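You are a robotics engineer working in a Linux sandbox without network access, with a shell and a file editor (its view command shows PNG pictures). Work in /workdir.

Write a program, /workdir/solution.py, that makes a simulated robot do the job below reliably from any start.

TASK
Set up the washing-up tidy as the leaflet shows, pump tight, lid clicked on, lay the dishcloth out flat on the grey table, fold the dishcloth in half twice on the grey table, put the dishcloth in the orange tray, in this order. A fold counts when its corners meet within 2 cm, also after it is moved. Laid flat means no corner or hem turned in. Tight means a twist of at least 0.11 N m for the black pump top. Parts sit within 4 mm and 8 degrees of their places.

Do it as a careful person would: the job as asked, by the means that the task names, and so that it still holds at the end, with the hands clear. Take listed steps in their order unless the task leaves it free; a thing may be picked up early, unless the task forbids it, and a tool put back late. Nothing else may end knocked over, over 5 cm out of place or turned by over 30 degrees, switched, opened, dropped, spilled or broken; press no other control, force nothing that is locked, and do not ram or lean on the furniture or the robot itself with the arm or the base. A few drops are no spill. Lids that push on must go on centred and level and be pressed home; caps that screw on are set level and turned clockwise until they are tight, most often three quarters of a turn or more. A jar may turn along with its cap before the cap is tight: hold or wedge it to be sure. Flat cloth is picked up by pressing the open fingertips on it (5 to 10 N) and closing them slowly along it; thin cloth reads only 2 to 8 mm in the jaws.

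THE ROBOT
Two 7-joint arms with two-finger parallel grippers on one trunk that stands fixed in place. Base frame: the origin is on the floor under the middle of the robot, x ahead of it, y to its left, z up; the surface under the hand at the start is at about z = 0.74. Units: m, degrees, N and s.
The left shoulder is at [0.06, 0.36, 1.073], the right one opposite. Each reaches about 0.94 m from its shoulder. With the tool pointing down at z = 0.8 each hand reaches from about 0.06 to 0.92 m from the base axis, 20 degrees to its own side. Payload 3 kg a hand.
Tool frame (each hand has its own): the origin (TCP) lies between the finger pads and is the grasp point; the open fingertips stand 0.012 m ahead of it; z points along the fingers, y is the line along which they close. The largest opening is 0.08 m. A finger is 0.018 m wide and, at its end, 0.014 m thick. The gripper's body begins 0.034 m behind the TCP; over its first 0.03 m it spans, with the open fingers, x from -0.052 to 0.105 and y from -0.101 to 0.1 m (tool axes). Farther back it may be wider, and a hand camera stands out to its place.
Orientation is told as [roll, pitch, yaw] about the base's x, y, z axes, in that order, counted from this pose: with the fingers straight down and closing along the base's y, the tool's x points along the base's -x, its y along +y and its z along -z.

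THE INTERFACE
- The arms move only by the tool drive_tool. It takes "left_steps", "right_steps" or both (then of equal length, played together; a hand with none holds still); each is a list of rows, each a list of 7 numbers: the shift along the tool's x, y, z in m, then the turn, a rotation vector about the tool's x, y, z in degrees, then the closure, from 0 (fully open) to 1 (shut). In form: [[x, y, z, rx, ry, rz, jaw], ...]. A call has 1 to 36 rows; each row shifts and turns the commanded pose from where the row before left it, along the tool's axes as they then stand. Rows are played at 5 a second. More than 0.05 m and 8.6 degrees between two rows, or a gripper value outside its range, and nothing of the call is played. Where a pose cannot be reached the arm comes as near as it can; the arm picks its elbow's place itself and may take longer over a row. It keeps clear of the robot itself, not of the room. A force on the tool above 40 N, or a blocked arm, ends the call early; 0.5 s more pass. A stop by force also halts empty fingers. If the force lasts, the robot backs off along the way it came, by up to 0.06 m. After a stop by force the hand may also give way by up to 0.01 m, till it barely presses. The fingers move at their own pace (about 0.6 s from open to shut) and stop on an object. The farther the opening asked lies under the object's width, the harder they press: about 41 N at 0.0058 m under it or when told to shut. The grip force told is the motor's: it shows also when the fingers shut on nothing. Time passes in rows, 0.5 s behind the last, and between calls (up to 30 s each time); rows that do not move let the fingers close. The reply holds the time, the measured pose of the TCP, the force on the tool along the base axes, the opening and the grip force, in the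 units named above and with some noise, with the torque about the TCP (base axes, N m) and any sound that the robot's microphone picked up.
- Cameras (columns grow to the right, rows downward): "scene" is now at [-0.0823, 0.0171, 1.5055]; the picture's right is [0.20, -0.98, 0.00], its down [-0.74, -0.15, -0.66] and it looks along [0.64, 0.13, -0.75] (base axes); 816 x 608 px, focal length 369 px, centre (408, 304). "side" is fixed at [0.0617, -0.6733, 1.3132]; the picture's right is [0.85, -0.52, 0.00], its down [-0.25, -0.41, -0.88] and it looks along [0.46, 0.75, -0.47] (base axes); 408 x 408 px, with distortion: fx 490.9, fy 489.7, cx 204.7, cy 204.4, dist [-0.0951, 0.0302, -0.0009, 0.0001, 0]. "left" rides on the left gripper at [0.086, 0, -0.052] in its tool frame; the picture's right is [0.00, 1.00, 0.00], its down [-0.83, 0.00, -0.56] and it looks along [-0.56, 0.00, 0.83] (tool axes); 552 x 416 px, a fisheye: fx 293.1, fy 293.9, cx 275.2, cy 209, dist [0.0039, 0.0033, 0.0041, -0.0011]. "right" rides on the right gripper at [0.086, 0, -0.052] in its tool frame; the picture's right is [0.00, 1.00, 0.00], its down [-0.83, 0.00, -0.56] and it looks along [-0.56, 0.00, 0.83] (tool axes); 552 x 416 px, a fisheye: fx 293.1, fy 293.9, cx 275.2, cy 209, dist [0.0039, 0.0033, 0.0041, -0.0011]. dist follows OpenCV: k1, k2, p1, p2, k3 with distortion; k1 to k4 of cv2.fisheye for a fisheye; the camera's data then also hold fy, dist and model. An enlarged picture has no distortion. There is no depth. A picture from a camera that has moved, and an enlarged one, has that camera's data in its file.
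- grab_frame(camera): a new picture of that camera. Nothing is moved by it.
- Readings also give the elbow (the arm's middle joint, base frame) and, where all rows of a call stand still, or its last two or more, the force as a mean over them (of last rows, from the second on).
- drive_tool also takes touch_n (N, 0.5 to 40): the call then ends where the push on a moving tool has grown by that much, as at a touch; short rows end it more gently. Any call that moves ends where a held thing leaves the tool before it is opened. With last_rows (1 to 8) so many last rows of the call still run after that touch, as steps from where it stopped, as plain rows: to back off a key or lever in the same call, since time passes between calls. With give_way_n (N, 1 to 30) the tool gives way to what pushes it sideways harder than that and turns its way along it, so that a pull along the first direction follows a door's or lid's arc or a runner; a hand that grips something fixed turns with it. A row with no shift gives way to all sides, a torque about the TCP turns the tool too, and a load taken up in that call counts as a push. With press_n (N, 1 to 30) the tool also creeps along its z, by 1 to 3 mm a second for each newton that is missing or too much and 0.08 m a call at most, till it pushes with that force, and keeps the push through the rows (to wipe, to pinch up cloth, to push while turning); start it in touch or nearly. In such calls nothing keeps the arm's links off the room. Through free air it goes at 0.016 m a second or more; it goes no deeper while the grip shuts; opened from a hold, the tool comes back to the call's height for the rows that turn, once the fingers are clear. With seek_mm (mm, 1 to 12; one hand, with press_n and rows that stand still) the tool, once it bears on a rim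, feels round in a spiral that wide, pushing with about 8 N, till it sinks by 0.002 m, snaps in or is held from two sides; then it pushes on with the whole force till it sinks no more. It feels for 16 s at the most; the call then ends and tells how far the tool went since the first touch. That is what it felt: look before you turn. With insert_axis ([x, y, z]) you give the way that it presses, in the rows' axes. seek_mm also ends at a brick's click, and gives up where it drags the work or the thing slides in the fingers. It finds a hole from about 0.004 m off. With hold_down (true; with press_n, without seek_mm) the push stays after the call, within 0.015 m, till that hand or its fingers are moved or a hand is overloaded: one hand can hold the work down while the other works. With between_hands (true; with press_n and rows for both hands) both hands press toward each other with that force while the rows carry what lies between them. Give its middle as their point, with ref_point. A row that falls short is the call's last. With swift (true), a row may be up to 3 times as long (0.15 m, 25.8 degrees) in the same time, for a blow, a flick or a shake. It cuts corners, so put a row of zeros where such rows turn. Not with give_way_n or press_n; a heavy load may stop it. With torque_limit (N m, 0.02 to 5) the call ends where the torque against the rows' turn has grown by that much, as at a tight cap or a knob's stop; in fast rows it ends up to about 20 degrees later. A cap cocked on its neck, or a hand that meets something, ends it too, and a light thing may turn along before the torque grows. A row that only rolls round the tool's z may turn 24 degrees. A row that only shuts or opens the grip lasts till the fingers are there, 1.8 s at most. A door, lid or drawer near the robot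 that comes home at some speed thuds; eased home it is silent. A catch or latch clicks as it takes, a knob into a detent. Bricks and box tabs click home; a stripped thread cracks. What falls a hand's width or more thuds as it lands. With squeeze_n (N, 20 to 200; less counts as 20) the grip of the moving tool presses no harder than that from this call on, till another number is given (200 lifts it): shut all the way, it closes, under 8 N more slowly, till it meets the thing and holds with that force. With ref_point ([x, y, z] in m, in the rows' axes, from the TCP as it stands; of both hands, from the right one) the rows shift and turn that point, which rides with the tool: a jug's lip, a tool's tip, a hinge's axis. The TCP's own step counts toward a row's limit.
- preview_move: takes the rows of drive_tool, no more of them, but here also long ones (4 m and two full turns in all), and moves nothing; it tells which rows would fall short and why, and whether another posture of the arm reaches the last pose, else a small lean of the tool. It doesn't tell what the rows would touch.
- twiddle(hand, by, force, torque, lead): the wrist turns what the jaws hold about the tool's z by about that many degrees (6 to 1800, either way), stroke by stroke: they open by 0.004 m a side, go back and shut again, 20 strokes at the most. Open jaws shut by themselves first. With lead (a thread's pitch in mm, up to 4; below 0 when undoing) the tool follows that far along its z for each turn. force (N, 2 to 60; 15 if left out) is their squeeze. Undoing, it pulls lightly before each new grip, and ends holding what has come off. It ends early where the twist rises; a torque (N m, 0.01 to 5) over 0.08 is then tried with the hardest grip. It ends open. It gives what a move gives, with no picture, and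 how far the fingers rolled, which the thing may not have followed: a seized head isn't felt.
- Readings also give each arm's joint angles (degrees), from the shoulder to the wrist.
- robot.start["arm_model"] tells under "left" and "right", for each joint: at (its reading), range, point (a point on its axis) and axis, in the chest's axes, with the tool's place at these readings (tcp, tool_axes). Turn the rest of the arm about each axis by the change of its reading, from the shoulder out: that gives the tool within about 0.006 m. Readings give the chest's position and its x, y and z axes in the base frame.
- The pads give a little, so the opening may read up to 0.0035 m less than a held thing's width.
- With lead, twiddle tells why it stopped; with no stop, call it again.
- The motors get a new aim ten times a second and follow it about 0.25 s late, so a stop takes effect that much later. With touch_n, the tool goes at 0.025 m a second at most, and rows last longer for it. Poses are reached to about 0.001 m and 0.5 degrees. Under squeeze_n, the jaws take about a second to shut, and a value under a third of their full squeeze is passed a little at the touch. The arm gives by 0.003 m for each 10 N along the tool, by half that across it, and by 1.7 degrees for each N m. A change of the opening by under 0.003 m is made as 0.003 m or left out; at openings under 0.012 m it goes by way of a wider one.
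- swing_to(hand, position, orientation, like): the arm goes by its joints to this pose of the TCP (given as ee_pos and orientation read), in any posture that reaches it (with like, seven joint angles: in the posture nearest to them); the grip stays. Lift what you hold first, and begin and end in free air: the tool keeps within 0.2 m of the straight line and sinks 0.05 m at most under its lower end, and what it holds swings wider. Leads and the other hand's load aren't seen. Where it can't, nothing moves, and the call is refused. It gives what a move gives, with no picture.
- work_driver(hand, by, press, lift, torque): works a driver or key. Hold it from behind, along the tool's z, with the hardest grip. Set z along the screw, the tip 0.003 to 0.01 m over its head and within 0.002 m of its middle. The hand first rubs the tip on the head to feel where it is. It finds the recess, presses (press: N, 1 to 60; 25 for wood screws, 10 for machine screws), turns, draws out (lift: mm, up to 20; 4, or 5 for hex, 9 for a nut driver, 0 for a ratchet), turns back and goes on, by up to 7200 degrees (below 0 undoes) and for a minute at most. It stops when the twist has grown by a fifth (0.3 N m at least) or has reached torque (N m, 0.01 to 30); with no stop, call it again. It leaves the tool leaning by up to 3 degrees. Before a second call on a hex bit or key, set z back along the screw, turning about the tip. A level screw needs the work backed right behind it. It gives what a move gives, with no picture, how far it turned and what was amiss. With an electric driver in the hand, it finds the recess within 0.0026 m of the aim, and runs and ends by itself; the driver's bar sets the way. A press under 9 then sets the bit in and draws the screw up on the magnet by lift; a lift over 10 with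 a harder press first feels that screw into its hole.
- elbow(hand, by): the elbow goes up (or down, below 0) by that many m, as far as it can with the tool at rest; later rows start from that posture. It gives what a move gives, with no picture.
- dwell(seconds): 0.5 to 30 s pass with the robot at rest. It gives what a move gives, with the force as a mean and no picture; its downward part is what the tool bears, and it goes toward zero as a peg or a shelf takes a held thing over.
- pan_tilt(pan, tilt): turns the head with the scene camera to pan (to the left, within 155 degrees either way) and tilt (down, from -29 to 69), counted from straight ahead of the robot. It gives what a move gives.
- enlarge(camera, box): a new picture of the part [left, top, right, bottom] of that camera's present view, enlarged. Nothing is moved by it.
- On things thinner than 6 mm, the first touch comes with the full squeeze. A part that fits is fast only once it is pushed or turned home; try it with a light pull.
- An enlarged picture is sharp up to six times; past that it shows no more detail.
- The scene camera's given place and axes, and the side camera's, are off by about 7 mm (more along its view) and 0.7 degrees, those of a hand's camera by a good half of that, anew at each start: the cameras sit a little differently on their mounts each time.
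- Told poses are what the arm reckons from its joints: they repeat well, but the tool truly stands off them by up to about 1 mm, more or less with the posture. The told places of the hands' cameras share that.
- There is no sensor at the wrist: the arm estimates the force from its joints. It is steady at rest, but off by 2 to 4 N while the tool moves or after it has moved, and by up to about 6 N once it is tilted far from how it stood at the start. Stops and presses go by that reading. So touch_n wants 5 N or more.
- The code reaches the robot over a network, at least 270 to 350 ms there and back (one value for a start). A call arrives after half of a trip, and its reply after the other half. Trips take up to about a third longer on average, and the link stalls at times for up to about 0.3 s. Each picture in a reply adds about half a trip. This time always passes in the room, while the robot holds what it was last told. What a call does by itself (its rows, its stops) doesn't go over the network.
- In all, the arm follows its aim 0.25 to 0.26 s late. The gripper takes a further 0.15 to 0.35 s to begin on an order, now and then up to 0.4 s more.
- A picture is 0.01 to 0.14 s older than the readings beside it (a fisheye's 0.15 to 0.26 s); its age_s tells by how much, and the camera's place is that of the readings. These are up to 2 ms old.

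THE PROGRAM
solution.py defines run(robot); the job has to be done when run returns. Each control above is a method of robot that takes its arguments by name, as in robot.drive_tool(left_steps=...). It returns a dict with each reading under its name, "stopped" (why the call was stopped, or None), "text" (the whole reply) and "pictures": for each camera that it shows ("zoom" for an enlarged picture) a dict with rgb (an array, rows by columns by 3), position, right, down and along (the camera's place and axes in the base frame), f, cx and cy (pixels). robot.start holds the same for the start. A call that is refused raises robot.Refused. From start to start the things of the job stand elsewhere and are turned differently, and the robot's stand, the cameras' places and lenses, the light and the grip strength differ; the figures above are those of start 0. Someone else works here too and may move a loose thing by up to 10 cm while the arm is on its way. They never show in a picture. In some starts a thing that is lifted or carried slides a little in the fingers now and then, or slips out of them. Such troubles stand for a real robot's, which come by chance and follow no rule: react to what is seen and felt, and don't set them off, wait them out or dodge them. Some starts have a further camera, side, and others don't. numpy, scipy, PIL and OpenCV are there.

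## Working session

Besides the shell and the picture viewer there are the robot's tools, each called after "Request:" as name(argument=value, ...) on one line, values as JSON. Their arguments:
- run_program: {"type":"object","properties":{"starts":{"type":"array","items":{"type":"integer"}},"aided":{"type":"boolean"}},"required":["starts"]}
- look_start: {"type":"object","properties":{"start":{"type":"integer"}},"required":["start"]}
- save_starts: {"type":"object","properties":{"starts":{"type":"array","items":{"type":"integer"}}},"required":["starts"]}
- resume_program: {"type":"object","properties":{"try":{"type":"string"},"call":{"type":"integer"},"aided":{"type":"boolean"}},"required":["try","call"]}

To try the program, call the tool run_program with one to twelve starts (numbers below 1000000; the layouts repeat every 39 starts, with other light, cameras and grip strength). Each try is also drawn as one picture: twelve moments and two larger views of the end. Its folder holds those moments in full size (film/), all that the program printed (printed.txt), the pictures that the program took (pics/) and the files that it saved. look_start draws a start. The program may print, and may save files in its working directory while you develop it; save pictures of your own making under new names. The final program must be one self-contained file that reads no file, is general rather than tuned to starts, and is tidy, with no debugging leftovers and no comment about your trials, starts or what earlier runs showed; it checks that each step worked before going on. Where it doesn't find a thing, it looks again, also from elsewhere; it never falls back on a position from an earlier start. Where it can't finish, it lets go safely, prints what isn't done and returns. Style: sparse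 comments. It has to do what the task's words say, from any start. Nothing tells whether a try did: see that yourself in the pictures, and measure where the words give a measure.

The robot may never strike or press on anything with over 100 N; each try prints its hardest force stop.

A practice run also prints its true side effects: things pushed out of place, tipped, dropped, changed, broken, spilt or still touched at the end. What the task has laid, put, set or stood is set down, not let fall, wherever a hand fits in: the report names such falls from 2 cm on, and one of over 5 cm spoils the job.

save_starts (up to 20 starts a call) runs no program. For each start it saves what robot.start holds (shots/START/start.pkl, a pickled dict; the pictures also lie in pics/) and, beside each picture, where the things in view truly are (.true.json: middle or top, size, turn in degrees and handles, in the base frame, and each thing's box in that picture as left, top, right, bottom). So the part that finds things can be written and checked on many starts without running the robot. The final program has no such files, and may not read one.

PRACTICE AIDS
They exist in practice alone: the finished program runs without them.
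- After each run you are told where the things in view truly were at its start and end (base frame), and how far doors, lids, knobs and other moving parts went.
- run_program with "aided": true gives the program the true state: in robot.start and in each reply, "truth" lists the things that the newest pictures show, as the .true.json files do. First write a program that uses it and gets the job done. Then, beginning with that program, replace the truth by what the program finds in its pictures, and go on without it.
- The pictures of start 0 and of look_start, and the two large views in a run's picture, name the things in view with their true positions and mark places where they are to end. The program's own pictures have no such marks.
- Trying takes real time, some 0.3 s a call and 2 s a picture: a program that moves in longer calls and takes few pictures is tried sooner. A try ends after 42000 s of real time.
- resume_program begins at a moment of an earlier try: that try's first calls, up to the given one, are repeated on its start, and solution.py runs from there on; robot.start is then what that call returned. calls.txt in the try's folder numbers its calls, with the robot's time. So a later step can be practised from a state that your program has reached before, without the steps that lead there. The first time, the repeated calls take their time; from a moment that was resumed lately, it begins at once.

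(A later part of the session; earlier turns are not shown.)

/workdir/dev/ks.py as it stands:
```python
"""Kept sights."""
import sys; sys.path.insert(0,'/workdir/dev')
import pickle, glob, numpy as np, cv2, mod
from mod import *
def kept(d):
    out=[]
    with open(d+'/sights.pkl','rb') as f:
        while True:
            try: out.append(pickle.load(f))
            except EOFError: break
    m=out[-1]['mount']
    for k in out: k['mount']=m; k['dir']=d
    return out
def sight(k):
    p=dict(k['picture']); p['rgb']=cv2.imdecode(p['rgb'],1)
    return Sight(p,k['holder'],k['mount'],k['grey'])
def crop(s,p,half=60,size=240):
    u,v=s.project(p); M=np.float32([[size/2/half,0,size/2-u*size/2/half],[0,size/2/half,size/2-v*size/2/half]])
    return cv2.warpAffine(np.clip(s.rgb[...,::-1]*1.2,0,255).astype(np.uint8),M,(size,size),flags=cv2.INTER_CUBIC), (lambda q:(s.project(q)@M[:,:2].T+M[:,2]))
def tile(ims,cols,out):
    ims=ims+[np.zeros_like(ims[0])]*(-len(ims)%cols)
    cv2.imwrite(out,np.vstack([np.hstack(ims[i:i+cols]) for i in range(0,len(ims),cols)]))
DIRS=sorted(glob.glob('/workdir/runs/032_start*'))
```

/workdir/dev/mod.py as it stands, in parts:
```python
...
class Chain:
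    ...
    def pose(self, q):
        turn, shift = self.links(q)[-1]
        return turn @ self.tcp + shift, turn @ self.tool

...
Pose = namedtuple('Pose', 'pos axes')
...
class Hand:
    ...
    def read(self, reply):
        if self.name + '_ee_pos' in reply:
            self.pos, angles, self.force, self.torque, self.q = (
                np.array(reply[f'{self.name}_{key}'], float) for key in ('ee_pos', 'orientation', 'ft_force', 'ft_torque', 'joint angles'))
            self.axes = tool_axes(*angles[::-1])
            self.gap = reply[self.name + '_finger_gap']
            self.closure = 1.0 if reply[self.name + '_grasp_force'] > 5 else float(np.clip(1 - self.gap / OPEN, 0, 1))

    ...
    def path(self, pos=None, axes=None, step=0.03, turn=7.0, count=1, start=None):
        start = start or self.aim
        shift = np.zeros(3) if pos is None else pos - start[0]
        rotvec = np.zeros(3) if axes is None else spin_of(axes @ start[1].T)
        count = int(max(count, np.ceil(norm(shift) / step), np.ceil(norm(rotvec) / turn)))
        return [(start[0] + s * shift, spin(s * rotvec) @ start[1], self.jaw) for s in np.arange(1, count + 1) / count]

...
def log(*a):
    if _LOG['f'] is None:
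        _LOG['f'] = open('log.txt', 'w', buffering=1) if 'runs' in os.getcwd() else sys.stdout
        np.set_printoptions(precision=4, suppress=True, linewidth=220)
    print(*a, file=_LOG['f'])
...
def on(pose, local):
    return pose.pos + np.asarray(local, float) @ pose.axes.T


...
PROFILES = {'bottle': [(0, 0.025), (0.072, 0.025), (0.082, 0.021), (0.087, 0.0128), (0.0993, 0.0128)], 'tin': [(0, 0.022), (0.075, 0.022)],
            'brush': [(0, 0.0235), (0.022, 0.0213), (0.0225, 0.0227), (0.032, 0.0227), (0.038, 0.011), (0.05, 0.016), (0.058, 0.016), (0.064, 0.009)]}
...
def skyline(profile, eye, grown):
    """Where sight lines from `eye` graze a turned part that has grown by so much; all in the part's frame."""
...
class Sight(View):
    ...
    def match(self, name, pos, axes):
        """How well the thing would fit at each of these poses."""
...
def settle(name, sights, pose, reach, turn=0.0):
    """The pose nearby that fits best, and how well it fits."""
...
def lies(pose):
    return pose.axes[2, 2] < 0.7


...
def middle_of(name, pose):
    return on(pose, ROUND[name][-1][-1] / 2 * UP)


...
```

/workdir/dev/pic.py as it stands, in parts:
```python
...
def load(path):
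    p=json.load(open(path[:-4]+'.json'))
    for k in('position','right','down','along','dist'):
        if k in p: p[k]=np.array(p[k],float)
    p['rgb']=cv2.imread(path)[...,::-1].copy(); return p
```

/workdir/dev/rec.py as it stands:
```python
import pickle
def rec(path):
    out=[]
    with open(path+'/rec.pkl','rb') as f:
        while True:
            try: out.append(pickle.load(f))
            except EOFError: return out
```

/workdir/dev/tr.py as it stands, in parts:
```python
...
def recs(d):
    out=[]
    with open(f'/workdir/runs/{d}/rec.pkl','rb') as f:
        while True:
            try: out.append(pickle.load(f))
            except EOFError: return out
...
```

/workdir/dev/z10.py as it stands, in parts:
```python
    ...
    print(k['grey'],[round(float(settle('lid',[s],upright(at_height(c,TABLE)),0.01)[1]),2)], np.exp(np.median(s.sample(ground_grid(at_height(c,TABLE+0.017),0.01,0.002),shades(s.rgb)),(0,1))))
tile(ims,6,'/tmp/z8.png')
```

```bash
cd /workdir; grep -n "TOPPLED tin" runs/034_start2067/log.txt | head -1; sed -n '/TOPPLED tin/,$p' runs/034_start2067/log.txt | grep -E "SEEN tin|mouth|TROUBLE|guesses \[\('tin|PLAN (tin|set|relay)" | cut -c1-230 | head -40; echo; for s in 2070 2073 2077 2068 2079; do echo == $s; sed -n '/TOPPLED tin/,$p' runs/034_start$s/log.txt | grep -E "SEEN tin|mouth|TROUBLE|PLAN (set|relay)|STOP" | cut -c1-200 | head -14; done
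```

```text
480:TOPPLED tin toward 338
TROUBLE toppled tin
   guesses [('tin', np.float32(0.41)), ('lying tin', np.float32(0.33)), ('lying tin', np.float32(0.83)), ('lying tin', np.float32(0.43)), ('lying tin', np.float32(0.4)), ('lying tin', np.float32(0.39)), ('lying tin', np.float32(0.
   SEEN tin fit 1.52 at [0.6651 0.4981 0.762 ] yaw 158 err [ 34.1 -12.9] true yaw -112 tilt 90 foot 0.736
   mouth light -0.67 at 158 facing 0.43
   SEEN tin fit 0.67 at [0.5983 0.5307 0.762 ] yaw -20 moved [2.7 4.7] err [-32.7  19.7] true yaw -112 tilt 90 foot 0.736
PLAN relay 0.044
PLAN set down [0.5043 0.2563 0.766 ] 1.4
   guesses [('tin', np.float32(0.37)), ('lying tin', np.float32(0.72)), ('lying tin', np.float32(0.52)), ('lying tin', np.float32(0.48)), ('lying tin', np.float32(0.55)), ('lying tin', np.float32(0.42)), ('lying tin', np.float32(0
   SEEN tin fit 1.30 at [0.5102 0.2543 0.762 ] yaw 149 err [ 30.2 -16.7] true yaw -121 tilt 90 foot 0.736
   mouth light -0.35 at 149 facing 0.44
PLAN tin 2.8 -45.0 0.052 room 0.0069 0.0084
PLAN tin 2.5 -45.0 0.062 room 0.0072 0.0184
   SEEN tin fit 0.73 at [0.4551 0.2967 0.762 ] yaw -33 moved [9.2 3.7] err [-24.9  25.7] true yaw -121 tilt 90 foot 0.736
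PLAN set down [0.4805 0.27   0.802 ] 0.7
   guesses [('tin', np.float32(0.36)), ('lying tin', np.float32(0.66)), ('lying tin', np.float32(0.26)), ('lying tin', np.float32(0.32)), ('lying tin', np.float32(0.42)), ('lying tin', np.float32(0.39)), ('lying tin', np.float32(0
   SEEN tin fit 1.19 at [0.4827 0.2912 0.762 ] yaw 102 err [  9.7 -35.8] true yaw -171 tilt 90 foot 0.736
   mouth light -2.17 at 102 facing 0.44
TROUBLE the tin does not stand
   guesses [('tin', np.float32(0.38)), ('lying tin', np.float32(0.64)), ('lying tin', np.float32(0.29)), ('lying tin', np.float32(0.3)), ('lying tin', np.float32(0.4)), ('lying tin', np.float32(0.43)), ('lying tin', np.float32(0.4
   SEEN tin fit 1.16 at [0.4803 0.2909 0.762 ] yaw 100 err [  7.3 -36.1] true yaw -171 tilt 90 foot 0.736
   mouth light -2.21 at 100 facing 0.44
PLAN tin 3.1 -45.0 0.052 room 0.0069 0.0084
PLAN tin 3.3 -45.0 0.052 room 0.0069 0.0084
   SEEN tin fit 0.54 at [0.4895 0.2945 0.762 ] yaw 104 moved [9.2 3.6] err [ 16.5 -32.5] true yaw -171 tilt 90 foot 0.736
TROUBLE the tin is not where it was
   guesses [('tin', np.float32(0.35)), ('lying tin', np.float32(0.61)), ('lying tin', np.float32(0.44)), ('lying tin', np.float32(0.44)), ('lying tin', np.float32(0.46)), ('lying tin', np.float32(0.43)), ('lying tin', np.float32(0
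   SEEN tin fit 1.11 at [0.4805 0.2913 0.762 ] yaw 100 err [  7.5 -35.7] true yaw -171 tilt 90 foot 0.736
   mouth light -2.14 at 100 facing 0.44
PLAN tin 3.2 -45.0 0.052 room 0.0068 0.0084
PLAN tin 4.6 -45.0 0.052 room 0.0068 0.0084
PLAN tin 4.0 -45.0 0.062 room 0.0055 0.0184
   SEEN tin fit 0.56 at [0.4904 0.2938 0.762 ] yaw 105 moved [9.9 2.6] err [ 17.4 -33.2] true yaw -171 tilt 90 foot 0.736
TROUBLE there is no free way for the left arm
   guesses [('tin', np.float32(0.33)), ('lying tin', np.float32(0.63)), ('lying tin', np.float32(0.42)), ('lying tin', np.float32(0.44)), ('lying tin', np.float32(0.34)), ('lying tin', np.float32(0.41)), ('lying tin', np.float32(0
   SEEN tin fit 1.15 at [0.4937 0.2909 0.762 ] yaw 106 err [ 11.7 -35.1] true yaw -165 tilt 90 foot 0.736
   mouth light -2.40 at 106 facing 0.44
PLAN tin 6.3 -45.0 0.052 room 0.0035 0.0084
PLAN tin 3.8 -45.0 0.062 room 0.0031 0.0184
PLAN tin 4.0 -45.0 0.052 room 0.0035 0.0084
   SEEN tin fit 0.56 at [0.5022 0.2948 0.762 ] yaw 110 moved [8.5 3.9] err [ 20.2 -31.2] true yaw -165 tilt 90 foot 0.736

== 2070
TROUBLE toppled tin
   SEEN tin fit 1.08 at [0.3036 0.0767 0.762 ] yaw 25 err [-41.4 -31.3] true yaw -62 tilt 90 foot 0.731
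   mouth light -0.09 at 25 facing 0.65
   SEEN tin fit 0.65 at [0.3899 0.1005 0.762 ] yaw -154 moved [18.3 -7.9] err [44.9 -7.5] true yaw -62 tilt 90 foot 0.731
  #383 t902.9 drive[3] {'touch_n': 8} L[0.3342,0.0734,0.7968] o[-0.3,45.0,-154.3] F[-0.8,-1.2,2.3] T[0.1,-0.19,0.35] g0.0636 STOP:row 2 (left hand): touch 
TROUBLE something is in the way
   SEEN tin fit 1.07 at [0.3081 0.0696 0.762 ] yaw 25 err [-40.9 -31.4] true yaw -62 tilt 90 foot 0.732
   mouth light -0.07 at 25 facing 0.65
   SEEN tin fit 0.65 at [0.3934 0.0937 0.762 ] yaw -154 moved [17.5 -7.9] err [44.4 -7.3] true yaw -62 tilt 90 foot 0.732
  #400 t947.9 drive[3] {'touch_n': 8} L[0.3377,0.0674,0.7963] o[-0.2,45.0,-154.3] F[-1.6,-1.8,3.9] T[0.11,-0.1,0.29] g0.0639 STOP:row 2 (left hand): touch 
TROUBLE something is in the way
   SEEN tin fit 1.08 at [0.31   0.0653 0.762 ] yaw 25 err [-41.  -31.7] true yaw -62 tilt 90 foot 0.733
   mouth light -0.12 at 25 facing 0.65
   SEEN tin fit 0.65 at [0.3957 0.0897 0.762 ] yaw -154 moved [17.9 -7.6] err [44.7 -7.3] true yaw -62 tilt 90 foot 0.733
== 2073
TROUBLE toppled tin
   SEEN tin fit 0.91 at [0.7903 0.1766 0.762 ] yaw 75 err [386.3  13.6] true yaw 127 tilt 90 foot 0.739
   SEEN tin fit 0.91 at [ 0.5945 -0.0234  0.762 ] yaw 65 err [ 190.5 -186.4] true yaw 127 tilt 90 foot 0.739
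   SEEN tin fit 1.33 at [0.3701 0.1411 0.762 ] yaw 89 err [-33.9 -21.9] true yaw 127 tilt 90 foot 0.739
   mouth light -0.13 at 89 facing 0.59
   SEEN tin fit 0.76 at [0.366  0.2029 0.762 ] yaw -90 moved [ -4.9 -13.2] err [-38.   39.9] true yaw 127 tilt 90 foot 0.739
  #287 t669.6 drive[3] {'touch_n': 8} L[0.3661,0.1405,0.7923] o[-0.1,45.0,-90.4] F[0.9,0.7,2.5] T[-0.44,-0.06,0.08] g0.0640 STOP:row 2 (left hand): touch 
TROUBLE something is in the way
   SEEN tin fit 1.06 at [0.6344 0.0583 0.762 ] yaw 4 err [ 232.4 -110.7] true yaw -63 tilt 90 foot 0.736
   mouth light -0.05 at 4 facing 0.44
TROUBLE the tin cannot be reached
   SEEN tin fit 1.03 at [0.634  0.0586 0.762 ] yaw 4 err [ 232.  -110.4] true yaw -63 tilt 90 foot 0.736
   mouth light -0.03 at 4 facing 0.44
TROUBLE the tin cannot be reached
== 2077
TROUBLE toppled tin
   SEEN tin fit 1.24 at [0.6005 0.1302 0.762 ] yaw 60 err [  85.5 -135.8] true yaw -30 tilt 90 foot 0.733
   mouth light -0.23 at 60 facing 0.58
TROUBLE the tin cannot be reached
   SEEN tin fit 1.26 at [0.6002 0.1302 0.762 ] yaw 60 err [  85.2 -135.8] true yaw -30 tilt 90 foot 0.733
   mouth light -0.28 at 60 facing 0.58
TROUBLE the tin cannot be reached
   SEEN tin fit 1.25 at [0.5432 0.1249 0.762 ] yaw 90 err [  28.2 -141.1] true yaw -30 tilt 90 foot 0.733
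   mouth light -0.62 at 90 facing 0.44
TROUBLE the tin cannot be reached
   SEEN tin fit 1.27 at [0.6002 0.1302 0.762 ] yaw 60 err [  85.2 -135.8] true yaw -30 tilt 90 foot 0.733
   mouth light -0.25 at 60 facing 0.58
TROUBLE the tin cannot be reached
   SEEN tin fit 1.25 at [0.6004 0.1306 0.762 ] yaw 60 err [  85.4 -135.4] true yaw -30 tilt 90 foot 0.733
== 2068
TROUBLE toppled tin
   SEEN tin fit 1.63 at [0.4034 0.3996 0.762 ] yaw 48 err [-23.6 -26.4] true yaw -42 tilt 90 foot 0.731
   mouth light -1.71 at 228 facing 0.43
   SEEN tin fit 0.54 at [0.45   0.4607 0.762 ] yaw -134 moved [-3.3  5.1] err [23.  34.7] true yaw -42 tilt 90 foot 0.731
TROUBLE the tin is not where it was
   SEEN tin fit 1.66 at [0.4038 0.3997 0.762 ] yaw 48 err [-23.2 -26.3] true yaw -42 tilt 90 foot 0.731
   mouth light -1.88 at 228 facing 0.43
   SEEN tin fit 0.56 at [0.4499 0.4608 0.762 ] yaw -134 moved [-3.8  5.2] err [22.9 34.8] true yaw -42 tilt 90 foot 0.731
PLAN set down [0.3815 0.2605 0.802 ] 0.8
  #290 t646.4 drive[4] {'touch_n': 6} L[0.3813,0.2603,0.7994] o[-0.4,-44.9,-179.6] F[-0.3,1.7,1.7] T[-0.13,-0.03,0.03] g0.0435 STOP:row 4 (left hand): touch 
   SEEN tin fit 2.00 at [0.3813 0.2612 0.74  ] yaw 0 err [0.3 0.2] true yaw -37 tilt 0 foot 0.740
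   SEEN tin fit 1.18 at [0.3815 0.2615 0.74  ] yaw 0 moved [0.2 0.3] err [0.5 0.5] true yaw -37 tilt 0 foot 0.740
   SEEN tin well fit 0.94 at [0.6544 0.2662 0.74  ] yaw 0 moved [-0.1  0.1] err [-0.3  0.4] true yaw -77 tilt 0 foot 0.740
  #312 t702.8 drive[6] {'touch_n': 6} L[0.6547,0.2658,0.808] o[-0.1,-10.2,-110.2] F[-1.5,1.4,1.1] T[-0.17,0.05,-0.02] g0.0435 STOP:row 6 (left hand): touch 
== 2079
TROUBLE toppled tin
   SEEN tin fit 1.08 at [0.6411 0.1936 0.762 ] yaw 37 err [-34.9 -15.4] true yaw -53 tilt 90 foot 0.731
   mouth light -0.73 at 37 facing 0.59
   SEEN tin fit 0.67 at [0.6926 0.2326 0.762 ] yaw -141 moved [-8.4 -6.2] err [16.6 23.6] true yaw -53 tilt 90 foot 0.731
PLAN relay 0.044
PLAN set down [0.5296 0.0597 0.766 ] 1.6
  #324 t747.9 drive[4] {'touch_n': 6} L[0.5296,0.0593,0.766] o[-0.1,-0.1,-149.8] F[-1.6,-0.1,-1.7] T[0.26,-0.07,0.05] g0.0429 STOP:row 4 (left hand): touch 
   SEEN tin fit 1.24 at [0.4975 0.0372 0.762 ] yaw 30 err [-36.5 -35.8] true yaw -59 tilt 90 foot 0.737
   mouth light -0.41 at 30 facing 0.64
   SEEN tin fit 0.52 at [0.5747 0.0662 0.762 ] yaw -150 moved [12.3 -8.5] err [40.7 -6.8] true yaw -59 tilt 90 foot 0.737
TROUBLE the tin is not where it was
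   SEEN tin fit 1.23 at [0.4974 0.0375 0.762 ] yaw 30 err [-36.6 -35.5] true yaw -59 tilt 90 foot 0.737
   mouth light -0.54 at 30 facing 0.64
   SEEN tin fit 0.65 at [0.5812 0.0697 0.762 ] yaw -151 moved [18.6 -4.7] err [47.2 -3.3] true yaw -59 tilt 90 foot 0.737
```

```bash
cd /workdir; grep -E "stroke|twist|spout|SEEN (pump|base)" runs/034_start2074/log.txt | cut -c1-140 | head -50; grep -c REFUSED runs/034_start*/log.txt | tr '\n' ' '
```

```text
   SEEN base fit 2.04 at [0.7019 0.3656 0.74  ] yaw -75 err [1.9 1.6] true yaw -75 tilt 0 foot 0.740
   SEEN pump fit 1.92 at [0.5725 0.2108 0.757 ] yaw 125 err [-0.7  0.2] true yaw -145 tilt 90 foot 0.728
   SEEN base fit 2.21 at [0.7003 0.3647 0.74  ] yaw -75 err [0.3 0.7] true yaw -75 tilt 0 foot 0.740
   SEEN pump fit 1.97 at [0.5727 0.2115 0.757 ] yaw 125 err [-0.4  1. ] true yaw -145 tilt 90 foot 0.728
   SEEN base fit 1.29 at [0.7005 0.3644 0.74  ] yaw -75 moved [ 0.2 -0.3] err [0.5 0.4] true yaw -75 tilt 0 foot 0.740
   SEEN pump fit 2.15 at [0.5723 0.212  0.757 ] yaw 125 moved [-0.3  0.5] err [-1.   1.3] true yaw -145 tilt 90 foot 0.728
   SEEN pump fit 1.52 at [0.68   0.4316 0.786 ] yaw 56 moved [-2.8 -1.2] err [-1.2 -0.4] true yaw 152 tilt 0 foot 0.786
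PLAN strokes 0.4 0 -40
   SEEN pump fit 1.15 at [0.6821 0.4311 0.786 ] yaw 61 moved [-0.7 -1.7] err [ 0.2 -0.5] true yaw 152 tilt 0 foot 0.786
   SEEN base fit 0.93 at [0.6995 0.3649 0.74  ] yaw -76 moved [-1.   0.5] err [-0.5  0.9] true yaw -75 tilt 0 foot 0.740
   stroke late 25 turn 65 force 10 twist 0.12 z 0.8505
   stroke late 0 turn 90 force 9 twist 0.06 z 0.8503
   stroke late 0 turn 90 force 8 twist -0.05 z 0.8507
   stroke late 0 turn 90 force 9 twist 0.16 z 0.8508
   stroke late 0 turn 90 force 7 twist -0.03 z 0.8508
   stroke late 0 turn 90 force 20 twist 0.10 z 0.8512
   stroke late 0 turn 90 force 22 twist -0.03 z 0.8512
   stroke late 0 turn 45 force 33 twist 0.26 z 0.8508
   stroke late 0 turn 45 force 2 twist 0.19 z 0.8522
   twist 0.07
   stroke late 0 turn 45 force 31 twist 0.19 z 0.8505
   stroke late 45 turn 45 force 3 twist 0.14 z 0.8521
   twist 0.05
   stroke late 0 turn 45 force 31 twist 0.15 z 0.8488
   stroke late 0 turn 45 force 2 twist 0.09 z 0.8518
   twist 0.06
   SEEN pump fit 1.33 at [0.6818 0.4329 0.782 ] yaw -83 moved [-1.   0.1] err [-0.1  0.5] true yaw 7 tilt 0 foot 0.782
   SEEN base fit 0.91 at [0.6999 0.3649 0.74  ] yaw -76 moved [ 0.4 -0. ] err [-0.1  0.9] true yaw -76 tilt 0 foot 0.740
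   spout off 83
   stroke late 0 turn 68 force 2 twist -0.07 z 0.8515
   SEEN pump fit 1.20 at [0.6809 0.4325 0.782 ] yaw -152 moved [-1.9 -0.3] err [-0.6  0.5] true yaw -61 tilt 0 foot 0.782
   SEEN base fit 0.92 at [0.6999 0.3647 0.74  ] yaw -76 moved [ 0.  -0.2] err [-0.1  0.7] true yaw -76 tilt 0 foot 0.740
   spout off 14
   stroke late 58 turn 15 force 2 twist 0.22 z 0.8518
   SEEN pump fit 1.22 at [0.682  0.4327 0.782 ] yaw -169 moved [-0.8 -0.1] err [-0.3  0.1] true yaw -76 tilt 0 foot 0.782
   SEEN base fit 0.90 at [0.7    0.3649 0.74  ] yaw -76 moved [0.1 0.2] err [-0.   0.9] true yaw -76 tilt 0 foot 0.740
   spout off -3
   SEEN base fit 0.83 at [0.7003 0.3642 0.74  ] yaw -76 moved [ 0.3 -0.7] err [0.3 0.2] true yaw -76 tilt 0 foot 0.740
   SEEN base fit 1.92 at [0.6994 0.3654 0.74  ] yaw -75 err [-0.6  1.4] true yaw -76 tilt 0 foot 0.740
   SEEN base fit 1.98 at [0.6978 0.3644 0.74  ] yaw -74 err [-2.2  0.4] true yaw -76 tilt 0 foot 0.740
   SEEN base fit 1.98 at [0.6978 0.3644 0.74  ] yaw -74 err [-2.2  0.4] true yaw -76 tilt 0 foot 0.740
   SEEN base fit 1.96 at [0.6981 0.3642 0.74  ] yaw -74 err [-1.9  0.2] true yaw -76 tilt 0 foot 0.740
   SEEN base fit 0.73 at [0.7005 0.3647 0.74  ] yaw -76 moved [2.4 0.6] err [0.5 0.7] true yaw -76 tilt 0 foot 0.740
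runs/034_start2067/log.txt:19 runs/034_start2068/log.txt:1 runs/034_start2069/log.txt:0 runs/034_start2070/log.txt:0 runs/034_start2071/log.txt:0 runs/034_start2072/log.txt:1 runs/034_start2073/log.txt:0 runs/034_start2074/log.txt:1 runs/034_start2075/log.txt:1 runs/034_start2076/log.txt:0 runs/034_start2077/log.txt:0 runs/034_start2079/log.txt:0 
```

```bash
cd /workdir; cat dev/tw.py dev/tw2.py; cat dev/tr.py; ls *.md notes* 2>/dev/null; python3 - <<'E'
import sys; sys.path.insert(0,'dev')
import pickle
f=open('runs/034_start2074/rec.pkl','rb'); last={}
while 1:
    try: r=pickle.load(f)
    except EOFError: break
    for t in r[2].get('truth',[]) or []: last[t['name']]=t
print(last['black pump top']); print(last['brown soap bottle']); print(last['wooden tin lid'])
E
```

```text
import sys; sys.path.insert(0,'/workdir/dev')
from rec import rec
import numpy as np
for d in sys.argv[2:]:
    print(d); rel=0; last=None; blk=None; yaw=None
    for i,(c,a,r) in enumerate(rec('runs/'+d)):
        if c=='grab_frame': continue
        T={t['name']:t for t in r.get('truth',[])}
        k=T.get('pump block')
        if k and k['centre']!=blk and (blk is None or np.abs(np.subtract(k['centre'],blk)).max()>0.003): blk=k['centre']; print('   block',i+1,c,blk,r['left_ee_pos'])
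        p=T.get('black pump top'); b=T.get('brown soap bottle')
        if i+1<int(sys.argv[1]) or not p or not b: continue
        now=p['yaw']-b['yaw']
        if last is not None: rel+=(now-last+180)%360-180
        last=now
        turned=yaw is not None and abs(r['left_orientation'][2]-yaw)>3; yaw=r['left_orientation'][2]
        if (turned or r['stopped'] or c=='twiddle') and (r['left_finger_gap']<0.05 or c=='twiddle'): print(i+1,c[:3],'z%.4f yaw%4.0f Fz%5.1f Tz%5.2f g%.3f'%(r['left_ee_pos'][2],r['left_orientation'][2],r['left_ft_force'][2],r['left_ft_torque'][2],r['left_finger_gap']),'| rel %4d z%.3f t%d bot y%4d'%(rel,p['centre'][2],p['tilt'],b['yaw']),(r['stopped'] or '')[16:100],r.get('heard',''))
import sys,glob,re,numpy as np
np.set_printoptions(precision=2,suppress=True,linewidth=220)
P=[]
for run in sorted(glob.glob('/workdir/runs/%s_start*'%sys.argv[1])):
    L=open(run+'/log.txt').read().split('\n'); S=[]
    for i,l in enumerate(L):
        if 'stroke late' in l and 'turn 45' in l:
            rows=[re.search(r' o\[(.*?)\] F\[(.*?)\] T\[(.*?)\]',x) for x in L[i-6:i]]
            if all(rows): S.append(np.array([[float(v) for g in r.groups() for v in g.split(',')] for r in rows]))
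    for a,b in zip(S[::2],S[1::2]):
        d=a-b; P.append((d[:,5].mean(),d[:,8].mean(),int(run[-2:])))
        print(run[-2:],'tilt %.0f dF %.0f dT %.2f'%(np.hypot(*a[0,:2]),d[:,5].mean(),d[:,8].mean()),a[:,8],b[:,8],'Fxy',d[:,3:5].mean(0))
P=np.array(P); print('ratio',P[:,1].sum()/P[:,0].sum(), 'sd',np.std(P[:,1]-P[:,0]*P[:,1].sum()/P[:,0].sum()))
import pickle, sys, numpy as np
def recs(d):
    out=[]
    with open(f'/workdir/runs/{d}/rec.pkl','rb') as f:
        while True:
            try: out.append(pickle.load(f))
            except EOFError: return out
if __name__ == '__main__':
    R=recs(sys.argv[1]); key=sys.argv[2]; a,b=int(sys.argv[3]),int(sys.argv[4])
    for n,(c,args,r) in enumerate(R,1):
        if a<=n<=b:
            for t in r.get('truth') or []:
                if key in t['name']: print(n,c[:6],{k:v for k,v in t.items() if k not in('box','name','size','boxes')}, r.get('left_ee_pos'))
{'name': 'black pump top', 'centre': [0.674, 0.431, 0.827], 'size': [0.034, 0.051, 0.09], 'yaw': -76.0, 'tilt': 0, 'foot_top_z': [0.782, 0.872]}
{'name': 'brown soap bottle', 'centre': [0.682, 0.433, 0.795], 'size': [0.05, 0.05, 0.098], 'yaw': -62.0, 'tilt': 0, 'foot_top_z': [0.746, 0.844]}
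{'name': 'wooden tin lid', 'centre': [0.719, 0.296, 0.824], 'size': [0.045, 0.045, 0.017], 'yaw': 175.0, 'tilt': 0, 'foot_top_z': [0.815, 0.832]}
```

```bash
cd /workdir; grep -B2 "REFUSED" runs/034_start2067/log.txt | grep -v "^--" | cut -c1-170 | uniq -c | head -40; for s in 2068 2072 2074 2075; do grep -B1 -A1 REFUSED runs/034_start$s/log.txt | cut -c1-150; done
```

```text
      1    gap 0.0488
      1   #64 t187.6 drive[6]  L[0.463,0.1729,0.8853] o[0.1,45.0,90.7] F[-1.1,0.0,-1.6] T[-0.2,-0.12,0.07] g0.0488  
      2    REFUSED it found no way there; nothing moved
      1    gap 0.0488
      1   #122 t354.6 drive[6]  L[0.4988,0.164,0.8846] o[0.1,45.1,59.1] F[0.0,1.2,-0.1] T[-0.11,0.07,0.02] g0.0488  
      1    REFUSED it found no way there; nothing moved
      1    gap 0.0435
      1   #395 t966.6 drive[6]  L[0.4742,0.3538,0.882] o[0.0,44.9,104.6] F[-0.2,-0.3,-0.8] T[0.02,-0.05,-0.12] g0.0435  
      8    REFUSED it found no way there; nothing moved
      1    gap 0.0432
      1   #419 t1033.6 drive[6]  L[0.4843,0.3434,0.8818] o[-0.1,44.7,109.5] F[0.8,0.5,-0.7] T[-0.1,-0.02,-0.14] g0.0432  
      8    REFUSED it found no way there; nothing moved
  #38 t96.1 drive[6]  L[0.4884,0.1888,0.8766] o[-0.1,45.0,34.4] F[-0.7,0.9,-0.1] T[-0.05,-0.01,-0.04] g0.0332  
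   REFUSED it found no way there; nothing moved
  #39 t100.1 swing  L[0.5552,0.2649,0.9372] o[-42.7,-2.8,-78.8] F[-0.7,0.5,0.1] T[-0.02,0.0,-0.08] g0.0332  
  #352 t791.3 drive[6]  L[0.4753,0.2623,0.8821] o[0.1,44.9,-161.7] F[-1.5,0.5,-3.0] T[0.06,-0.53,-0.2] g0.0432  
   REFUSED it found no way there; nothing moved
  #353 t798.5 swing  L[0.4288,0.1887,0.9127] o[0.2,-44.7,179.9] F[-1.8,3.1,-3.4] T[-0.42,0.31,0.15] g0.0432  
  #38 t98.8 drive[6]  L[0.5363,0.2622,0.8769] o[-0.2,44.8,125.0] F[0.8,-2.4,1.0] T[0.0,0.4,0.07] g0.0328  
   REFUSED it found no way there; nothing moved
  #39 t102.2 swing  L[0.6099,0.3177,0.9373] o[-42.8,0.9,60.1] F[0.8,-0.4,0.7] T[-0.46,0.15,-0.02] g0.0328  
  #43 t131.0 drive[6]  L[0.3944,0.3022,0.8845] o[-0.2,44.9,-110.5] F[2.9,-2.4,-1.1] T[0.16,0.18,0.4] g0.0486  
   REFUSED it found no way there; nothing moved
  #44 t137.4 swing  L[0.3314,0.348,0.929] o[0.2,-44.9,149.9] F[-0.4,-0.9,1.4] T[-0.09,-0.2,0.02] g0.0486  
```

```bash
cd /workdir; sed -i 's/print(run\[-2:\]/print(run[-4:]/' dev/tw2.py; python3 dev/tw2.py 034 | cut -c1-170; python3 dev/tw2.py 031 | cut -c1-170
```

```text
2067 tilt 0 dF 29 dT 0.19 [0.06 0.11 0.17 0.14 0.1  0.07] [-0.08 -0.06 -0.07 -0.04 -0.09 -0.12] Fxy [-8.22  0.98]
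2068 tilt 0 dF 28 dT 0.23 [0.16 0.14 0.12 0.17 0.18 0.15] [-0.12 -0.11 -0.1  -0.01 -0.08 -0.07] Fxy [-6.1   0.87]
2069 tilt 0 dF 28 dT 0.13 [0.24 0.24 0.26 0.36 0.38 0.09] [0.03 0.12 0.23 0.15 0.12 0.11] Fxy [-6.2  -0.63]
2070 tilt 0 dF 28 dT 0.12 [0.19 0.35 0.22 0.28 0.26 0.26] [0.35 0.12 0.16 0.09 0.01 0.1 ] Fxy [-2.88 -1.03]
2071 tilt 1 dF 25 dT 0.21 [0.23 0.2  0.21 0.18 0.16 0.28] [-0.04  0.12 -0.08  0.01 -0.03  0.01] Fxy [-2.78 -0.2 ]
2072 tilt 1 dF 27 dT 0.11 [-0.04  0.04  0.18  0.21  0.08  0.19] [ 0.15  0.03 -0.05  0.01 -0.13 -0.03] Fxy [-5.18  0.27]
2072 tilt 0 dF 28 dT 0.20 [0.14 0.1  0.23 0.09 0.16 0.43] [-0.07 -0.07  0.1   0.04  0.04 -0.11] Fxy [-5.62  1.4 ]
2073 tilt 0 dF 29 dT 0.29 [0.27 0.37 0.26 0.31 0.3  0.28] [ 0.    0.07  0.02 -0.08  0.    0.03] Fxy [-6.62  2.38]
2074 tilt 1 dF 30 dT 0.07 [0.05 0.34 0.46 0.24 0.31 0.17] [0.22 0.21 0.18 0.2  0.1  0.23] Fxy [-7.1  -1.33]
2074 tilt 0 dF 29 dT 0.05 [ 0.08  0.39  0.27 -0.04  0.2   0.22] [0.04 0.13 0.26 0.28 0.06 0.07] Fxy [-6.95  0.57]
2074 tilt 1 dF 29 dT 0.07 [0.   0.24 0.26 0.11 0.02 0.3 ] [ 0.11  0.09  0.11 -0.02  0.09  0.16] Fxy [-6.4   1.22]
2075 tilt 0 dF 31 dT 0.22 [0.14 0.24 0.29 0.2  0.12 0.16] [-0.05 -0.08 -0.01 -0.04 -0.02  0.03] Fxy [-5.88  1.68]
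2077 tilt 0 dF 30 dT 0.18 [0.12 0.16 0.05 0.11 0.16 0.18] [-0.12 -0.18 -0.04 -0.06  0.    0.07] Fxy [-6.7  0.8]
2079 tilt 16 dF 27 dT 0.20 [0.15 0.27 0.15 0.2  0.17 0.18] [ 0.01 -0.01 -0.04  0.02 -0.01 -0.07] Fxy [-3.2  2.1]
ratio 0.005734692172750814 sd 0.07080410721312844
t118 tilt 0 dF 25 dT 0.16 [0.08 0.17 0.05 0.09 0.05 0.12] [-0.05 -0.1  -0.01 -0.05 -0.11 -0.05] Fxy [-8.02  2.65]
t119 tilt 0 dF 27 dT 0.14 [0.31 0.28 0.32 0.31 0.23 0.23] [0.18 0.1  0.1  0.14 0.15 0.16] Fxy [-4.97 -0.37]
t125 tilt 0 dF 18 dT 0.13 [0.19 0.14 0.3  0.12 0.16 0.12] [ 0.08  0.04  0.07  0.07  0.02 -0.01] Fxy [-2.53  2.02]
t126 tilt 1 dF 29 dT 0.19 [0.48 0.42 0.41 0.55 0.3  0.23] [0.25 0.13 0.07 0.15 0.34 0.3 ] Fxy [-5.93  2.37]
t129 tilt 16 dF 17 dT 0.09 [0.14 0.44 0.06 0.2  0.28 0.44] [0.27 0.1  0.18 0.11 0.24 0.15] Fxy [-0.68 -0.72]
t129 tilt 16 dF 19 dT 0.04 [0.14 0.28 0.47 0.32 0.39 0.33] [0.39 0.29 0.23 0.2  0.34 0.24] Fxy [-0.22 -0.23]
t129 tilt 16 dF 27 dT 0.17 [0.39 0.27 0.36 0.35 0.55 0.35] [0.19 0.26 0.27 0.1  0.2  0.2 ] Fxy [-4.27  1.62]
t134 tilt 1 dF 32 dT 0.07 [0.27 0.21 0.23 0.14 0.12 0.4 ] [0.15 0.22 0.1  0.26 0.13 0.1 ] Fxy [-6.18  0.8 ]
t134 tilt 1 dF 31 dT 0.15 [0.37 0.39 0.4  0.43 0.42 0.41] [0.33 0.26 0.29 0.15 0.2  0.28] Fxy [-7.58  1.58]
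rt90 tilt 16 dF 27 dT 0.05 [-0.06  0.25  0.1   0.07  0.05  0.06] [ 0.07  0.   -0.06  0.15 -0.06  0.07] Fxy [-1.18  2.25]
rt90 tilt 16 dF 27 dT 0.16 [0.06 0.1  0.27 0.09 0.03 0.29] [-0.08 -0.04 -0.05  0.02  0.06 -0.04] Fxy [-4.17  1.57]
ratio 0.004839482510781025 sd 0.04740466889633242
```

```bash
cd /workdir/dev; cat > tw3.py <<'E'
from tr import *
import glob,os,re
for run in sys.argv[1:]:
  for d in sorted(glob.glob('/workdir/runs/%s_start*'%run)):
    R=recs(os.path.basename(d)); seq=[]
    for n,(c,a,r) in enumerate(R,1):
        T={t['name']:t for t in r.get('truth') or []}
        p,b=T.get('black pump top'),T.get('brown soap bottle')
        if p and b and p['tilt']<10 and 0.78<p['foot_top_z'][0]<0.7875 and np.hypot(*np.subtract(p['centre'],b['centre'])[:2])<0.015:
            v=(int((p['yaw']-b['yaw'])%360),p['foot_top_z'][0])
            if not seq or seq[-1][1:]!=v: seq.append((n,*v))
    if seq: print(d[-8:],'travel',(seq[0][1]-seq[-1][1])%360,re.findall(r'^   twist (\S+)',open(d+'/log.txt').read(),re.M),' '.join('%d:%d/%.3f'%s for s in (seq if len(seq)<14 else seq[:2]+seq[-11:])))
E
python3 tw3.py 034 031 | cut -c1-260
```

```text
tart2067 travel 181 ['0.18'] 165:212/0.786 168:211/0.786 217:31/0.781 220:32/0.781 221:31/0.781 223:32/0.781 224:31/0.781 225:32/0.781 226:31/0.782 228:32/0.782 229:31/0.782 230:32/0.782 244:31/0.782
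tart2068 travel 180 ['0.24'] 44:52/0.786 46:52/0.787 96:237/0.781 99:237/0.782 101:237/0.781 104:232/0.781 106:231/0.781 107:232/0.781 110:232/0.782 116:231/0.782 117:232/0.782 119:231/0.782 128:232/0.782
tart2069 travel 179 ['0.13'] 113:36/0.786 128:37/0.786 168:217/0.782 170:216/0.782 171:216/0.781 180:216/0.782 186:217/0.782 187:216/0.782 196:217/0.782 197:216/0.782 198:217/0.782 202:216/0.782 219:217/0.782
tart2070 travel 179 ['0.12'] 108:92/0.786 112:92/0.787 175:273/0.782 176:272/0.782 177:273/0.782 178:272/0.782 179:273/0.782 187:272/0.782 191:273/0.782 195:272/0.782 196:273/0.782 199:272/0.782 208:273/0.782
tart2071 travel 180 ['0.21'] 48:296/0.786 52:296/0.787 112:118/0.781 113:116/0.781 114:115/0.781 116:116/0.781 117:115/0.781 118:115/0.782 121:116/0.782 122:115/0.782 123:116/0.782 124:115/0.782 149:116/0.782
tart2072 travel 180 ['0.11', '0.20'] 90:344/0.786 92:344/0.787 156:163/0.782 159:164/0.782 162:163/0.782 163:164/0.782 165:163/0.782 168:164/0.781 173:163/0.781 176:163/0.782 179:164/0.782 185:163/0.782 193:164/0.782
tart2073 travel 179 ['0.29'] 114:334/0.786 115:334/0.787 178:155/0.781 179:154/0.781 180:155/0.781 181:154/0.781 182:155/0.781 183:154/0.782 186:155/0.782 187:154/0.782 188:155/0.782 189:154/0.782 200:155/0.782
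tart2074 travel 180 ['0.07', '0.05', '0.06'] 44:166/0.786 46:166/0.787 112:346/0.782 116:346/0.781 125:346/0.782 134:345/0.782 137:346/0.781 144:345/0.781 145:346/0.781 146:345/0.782 148:346/0.782 194:346/0.781 195:346/0.782
tart2075 travel 181 ['0.22'] 88:160/0.786 92:160/0.787 147:339/0.781 148:340/0.781 150:339/0.782 152:339/0.781 154:340/0.781 156:339/0.781 157:340/0.781 158:339/0.781 159:339/0.782 166:339/0.781 167:339/0.782
tart2077 travel 180 ['0.18'] 43:318/0.786 59:235/0.785 89:158/0.781 91:138/0.781 92:139/0.782 95:139/0.781 96:138/0.781 99:139/0.781 103:138/0.781 104:139/0.782 109:138/0.782 130:139/0.782 131:138/0.782
tart2079 travel 179 ['0.20'] 144:257/0.786 163:231/0.786 196:86/0.782 199:86/0.781 203:86/0.782 206:86/0.781 209:81/0.781 210:78/0.781 213:77/0.781 214:78/0.781 215:78/0.782 231:78/0.781 232:78/0.782
start118 travel 180 ['0.15'] 66:39/0.786 71:40/0.786 120:220/0.782 122:220/0.781 125:219/0.781 126:220/0.781 130:219/0.781 131:220/0.782 134:220/0.781 137:219/0.781 139:220/0.781 140:220/0.782 149:219/0.782
start119 travel 180 ['0.14'] 57:170/0.787 59:170/0.786 125:350/0.781 126:350/0.782 134:351/0.782 142:350/0.781 143:350/0.782 147:351/0.782 154:350/0.782 155:350/0.781 156:350/0.782 164:351/0.782 165:350/0.782
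start125 travel 181 ['0.13'] 89:306/0.786 108:217/0.785 148:134/0.781 149:132/0.781 151:127/0.781 152:126/0.781 153:126/0.782 157:125/0.782 158:126/0.782 159:125/0.782 160:126/0.782 169:126/0.781 171:125/0.782
start126 travel 180 ['0.19'] 64:106/0.786 82:82/0.786 102:103/0.783 107:15/0.782 114:291/0.781 115:291/0.782 118:292/0.781 121:286/0.781 122:286/0.782 125:286/0.781 129:285/0.781 130:286/0.781 134:286/0.782
start129 travel 180 ['0.08', '0.04', '0.18'] 70:144/0.786 89:113/0.786 173:330/0.781 177:326/0.781 178:324/0.781 182:325/0.781 183:324/0.782 189:325/0.782 190:324/0.782 192:325/0.782 200:324/0.782 204:325/0.782 213:324/0.782
start134 travel 180 ['0.07', '0.15'] 62:181/0.786 79:180/0.786 131:1/0.782 143:1/0.781 148:0/0.781 149:1/0.781 152:0/0.782 155:1/0.782 160:1/0.781 161:0/0.782 169:1/0.782 174:0/0.782 176:1/0.782
_start90 travel 181 ['0.05', '0.16'] 271:227/0.786 290:201/0.786 368:46/0.782 369:47/0.782 371:46/0.782 379:46/0.781 380:47/0.781 381:46/0.782 383:46/0.781 384:47/0.782 385:46/0.782 393:47/0.781 394:46/0.782
```

```bash
cd /workdir/dev; cat > z12.py <<'E'
from ks import *
ims=[]
for n in (2067,2070,2073,2079,2068):
    K=kept('/workdir/runs/034_start%d'%n); c=0
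    for k in K:
        if k['wide'] and 'tin' in k['things'] and lies(Pose(*k['things']['tin'])) and c<2 and k['truth']['tin']['tilt']>45:
            s=sight(k); p=Pose(*k['things']['tin']); f,fit=settle('tin',[s],p,0.012,10); c+=1
            im,px=crop(s,middle_of('tin',p),110,330)
            for pose,col in((p,(0,255,0)),(f,(0,0,255))):
                for q in px(on(pose,skyline(PROFILES['tin'],(s.pos-pose.pos)@pose.axes,0))): cv2.circle(im,tuple(int(v) for v in q),1,col,-1)
            cv2.circle(im,tuple(int(v) for v in px(np.array(k['truth']['tin']['centre']))),3,(255,0,0),-1)
            cv2.putText(im,'%d %.2f %.2f'%(n,s.match('lying tin',p.pos[None],p.axes[None])[0],fit),(5,20),0,0.6,(0,255,255),2); ims.append(im)
tile(ims,4,'/tmp/z8.png')
E
python3 z12.py; grep -hE "SEEN (bottle|brush) .*moved.*tilt (8|9|10)[0-9]" ../runs/034_start*/log.txt | awk '{print $2,$4}' FS=' ' | tr '\n' ' ' | cut -c1-600;  grep -hE "SEEN (bottle|brush) .*moved.*tilt (8|9|10)[0-9]" ../runs/034_start*/log.txt | sed -E 's/.*moved (\[[^]]*\]).*/\1/' | tr '\n' ' '
```

```text
bottle 1.10 bottle 1.16 bottle 1.21 bottle 1.14 brush 1.21 brush 1.18 bottle 0.98 bottle 1.15 brush 1.21 bottle 1.16 brush 1.26 brush 1.22 bottle 1.06 brush 1.16 brush 1.20 bottle 1.10 brush 1.23 bottle 1.01 brush 1.24 brush 1.16 brush 1.23 brush 1.16 brush 1.16 brush 1.19 brush 1.16 brush 1.18 bottle 1.20 bottle 1.16 
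[-4.4  2. ] [0.6 5.4] [-3.1 -2.9] [5.1 4.8] [-0.5 -0.3] [-1.8 -2.2] [ 2.7 -3.4] [-0.7 -3.7] [ 1.3 -1.7] [ 0.3 -3.7] [-0.3  0.1] [-1.8 -1.1] [-7.2  3.7] [-0.8 -0.3] [ 0.9 -0.2] [ 0.4 -5.7] [-0.4 -0.9] [-4.3 -0.9] [-1.5  0.4] [ 1.3 -1.9] [ 0.2 -0.6] [-1.2 -1.2] [ 0.4 -0.8] [ 0.3 -0.7] [1.4 0.2] [ 1.4 -0.6] [-0.8 -3.8] [-1.  -5.3] 
```

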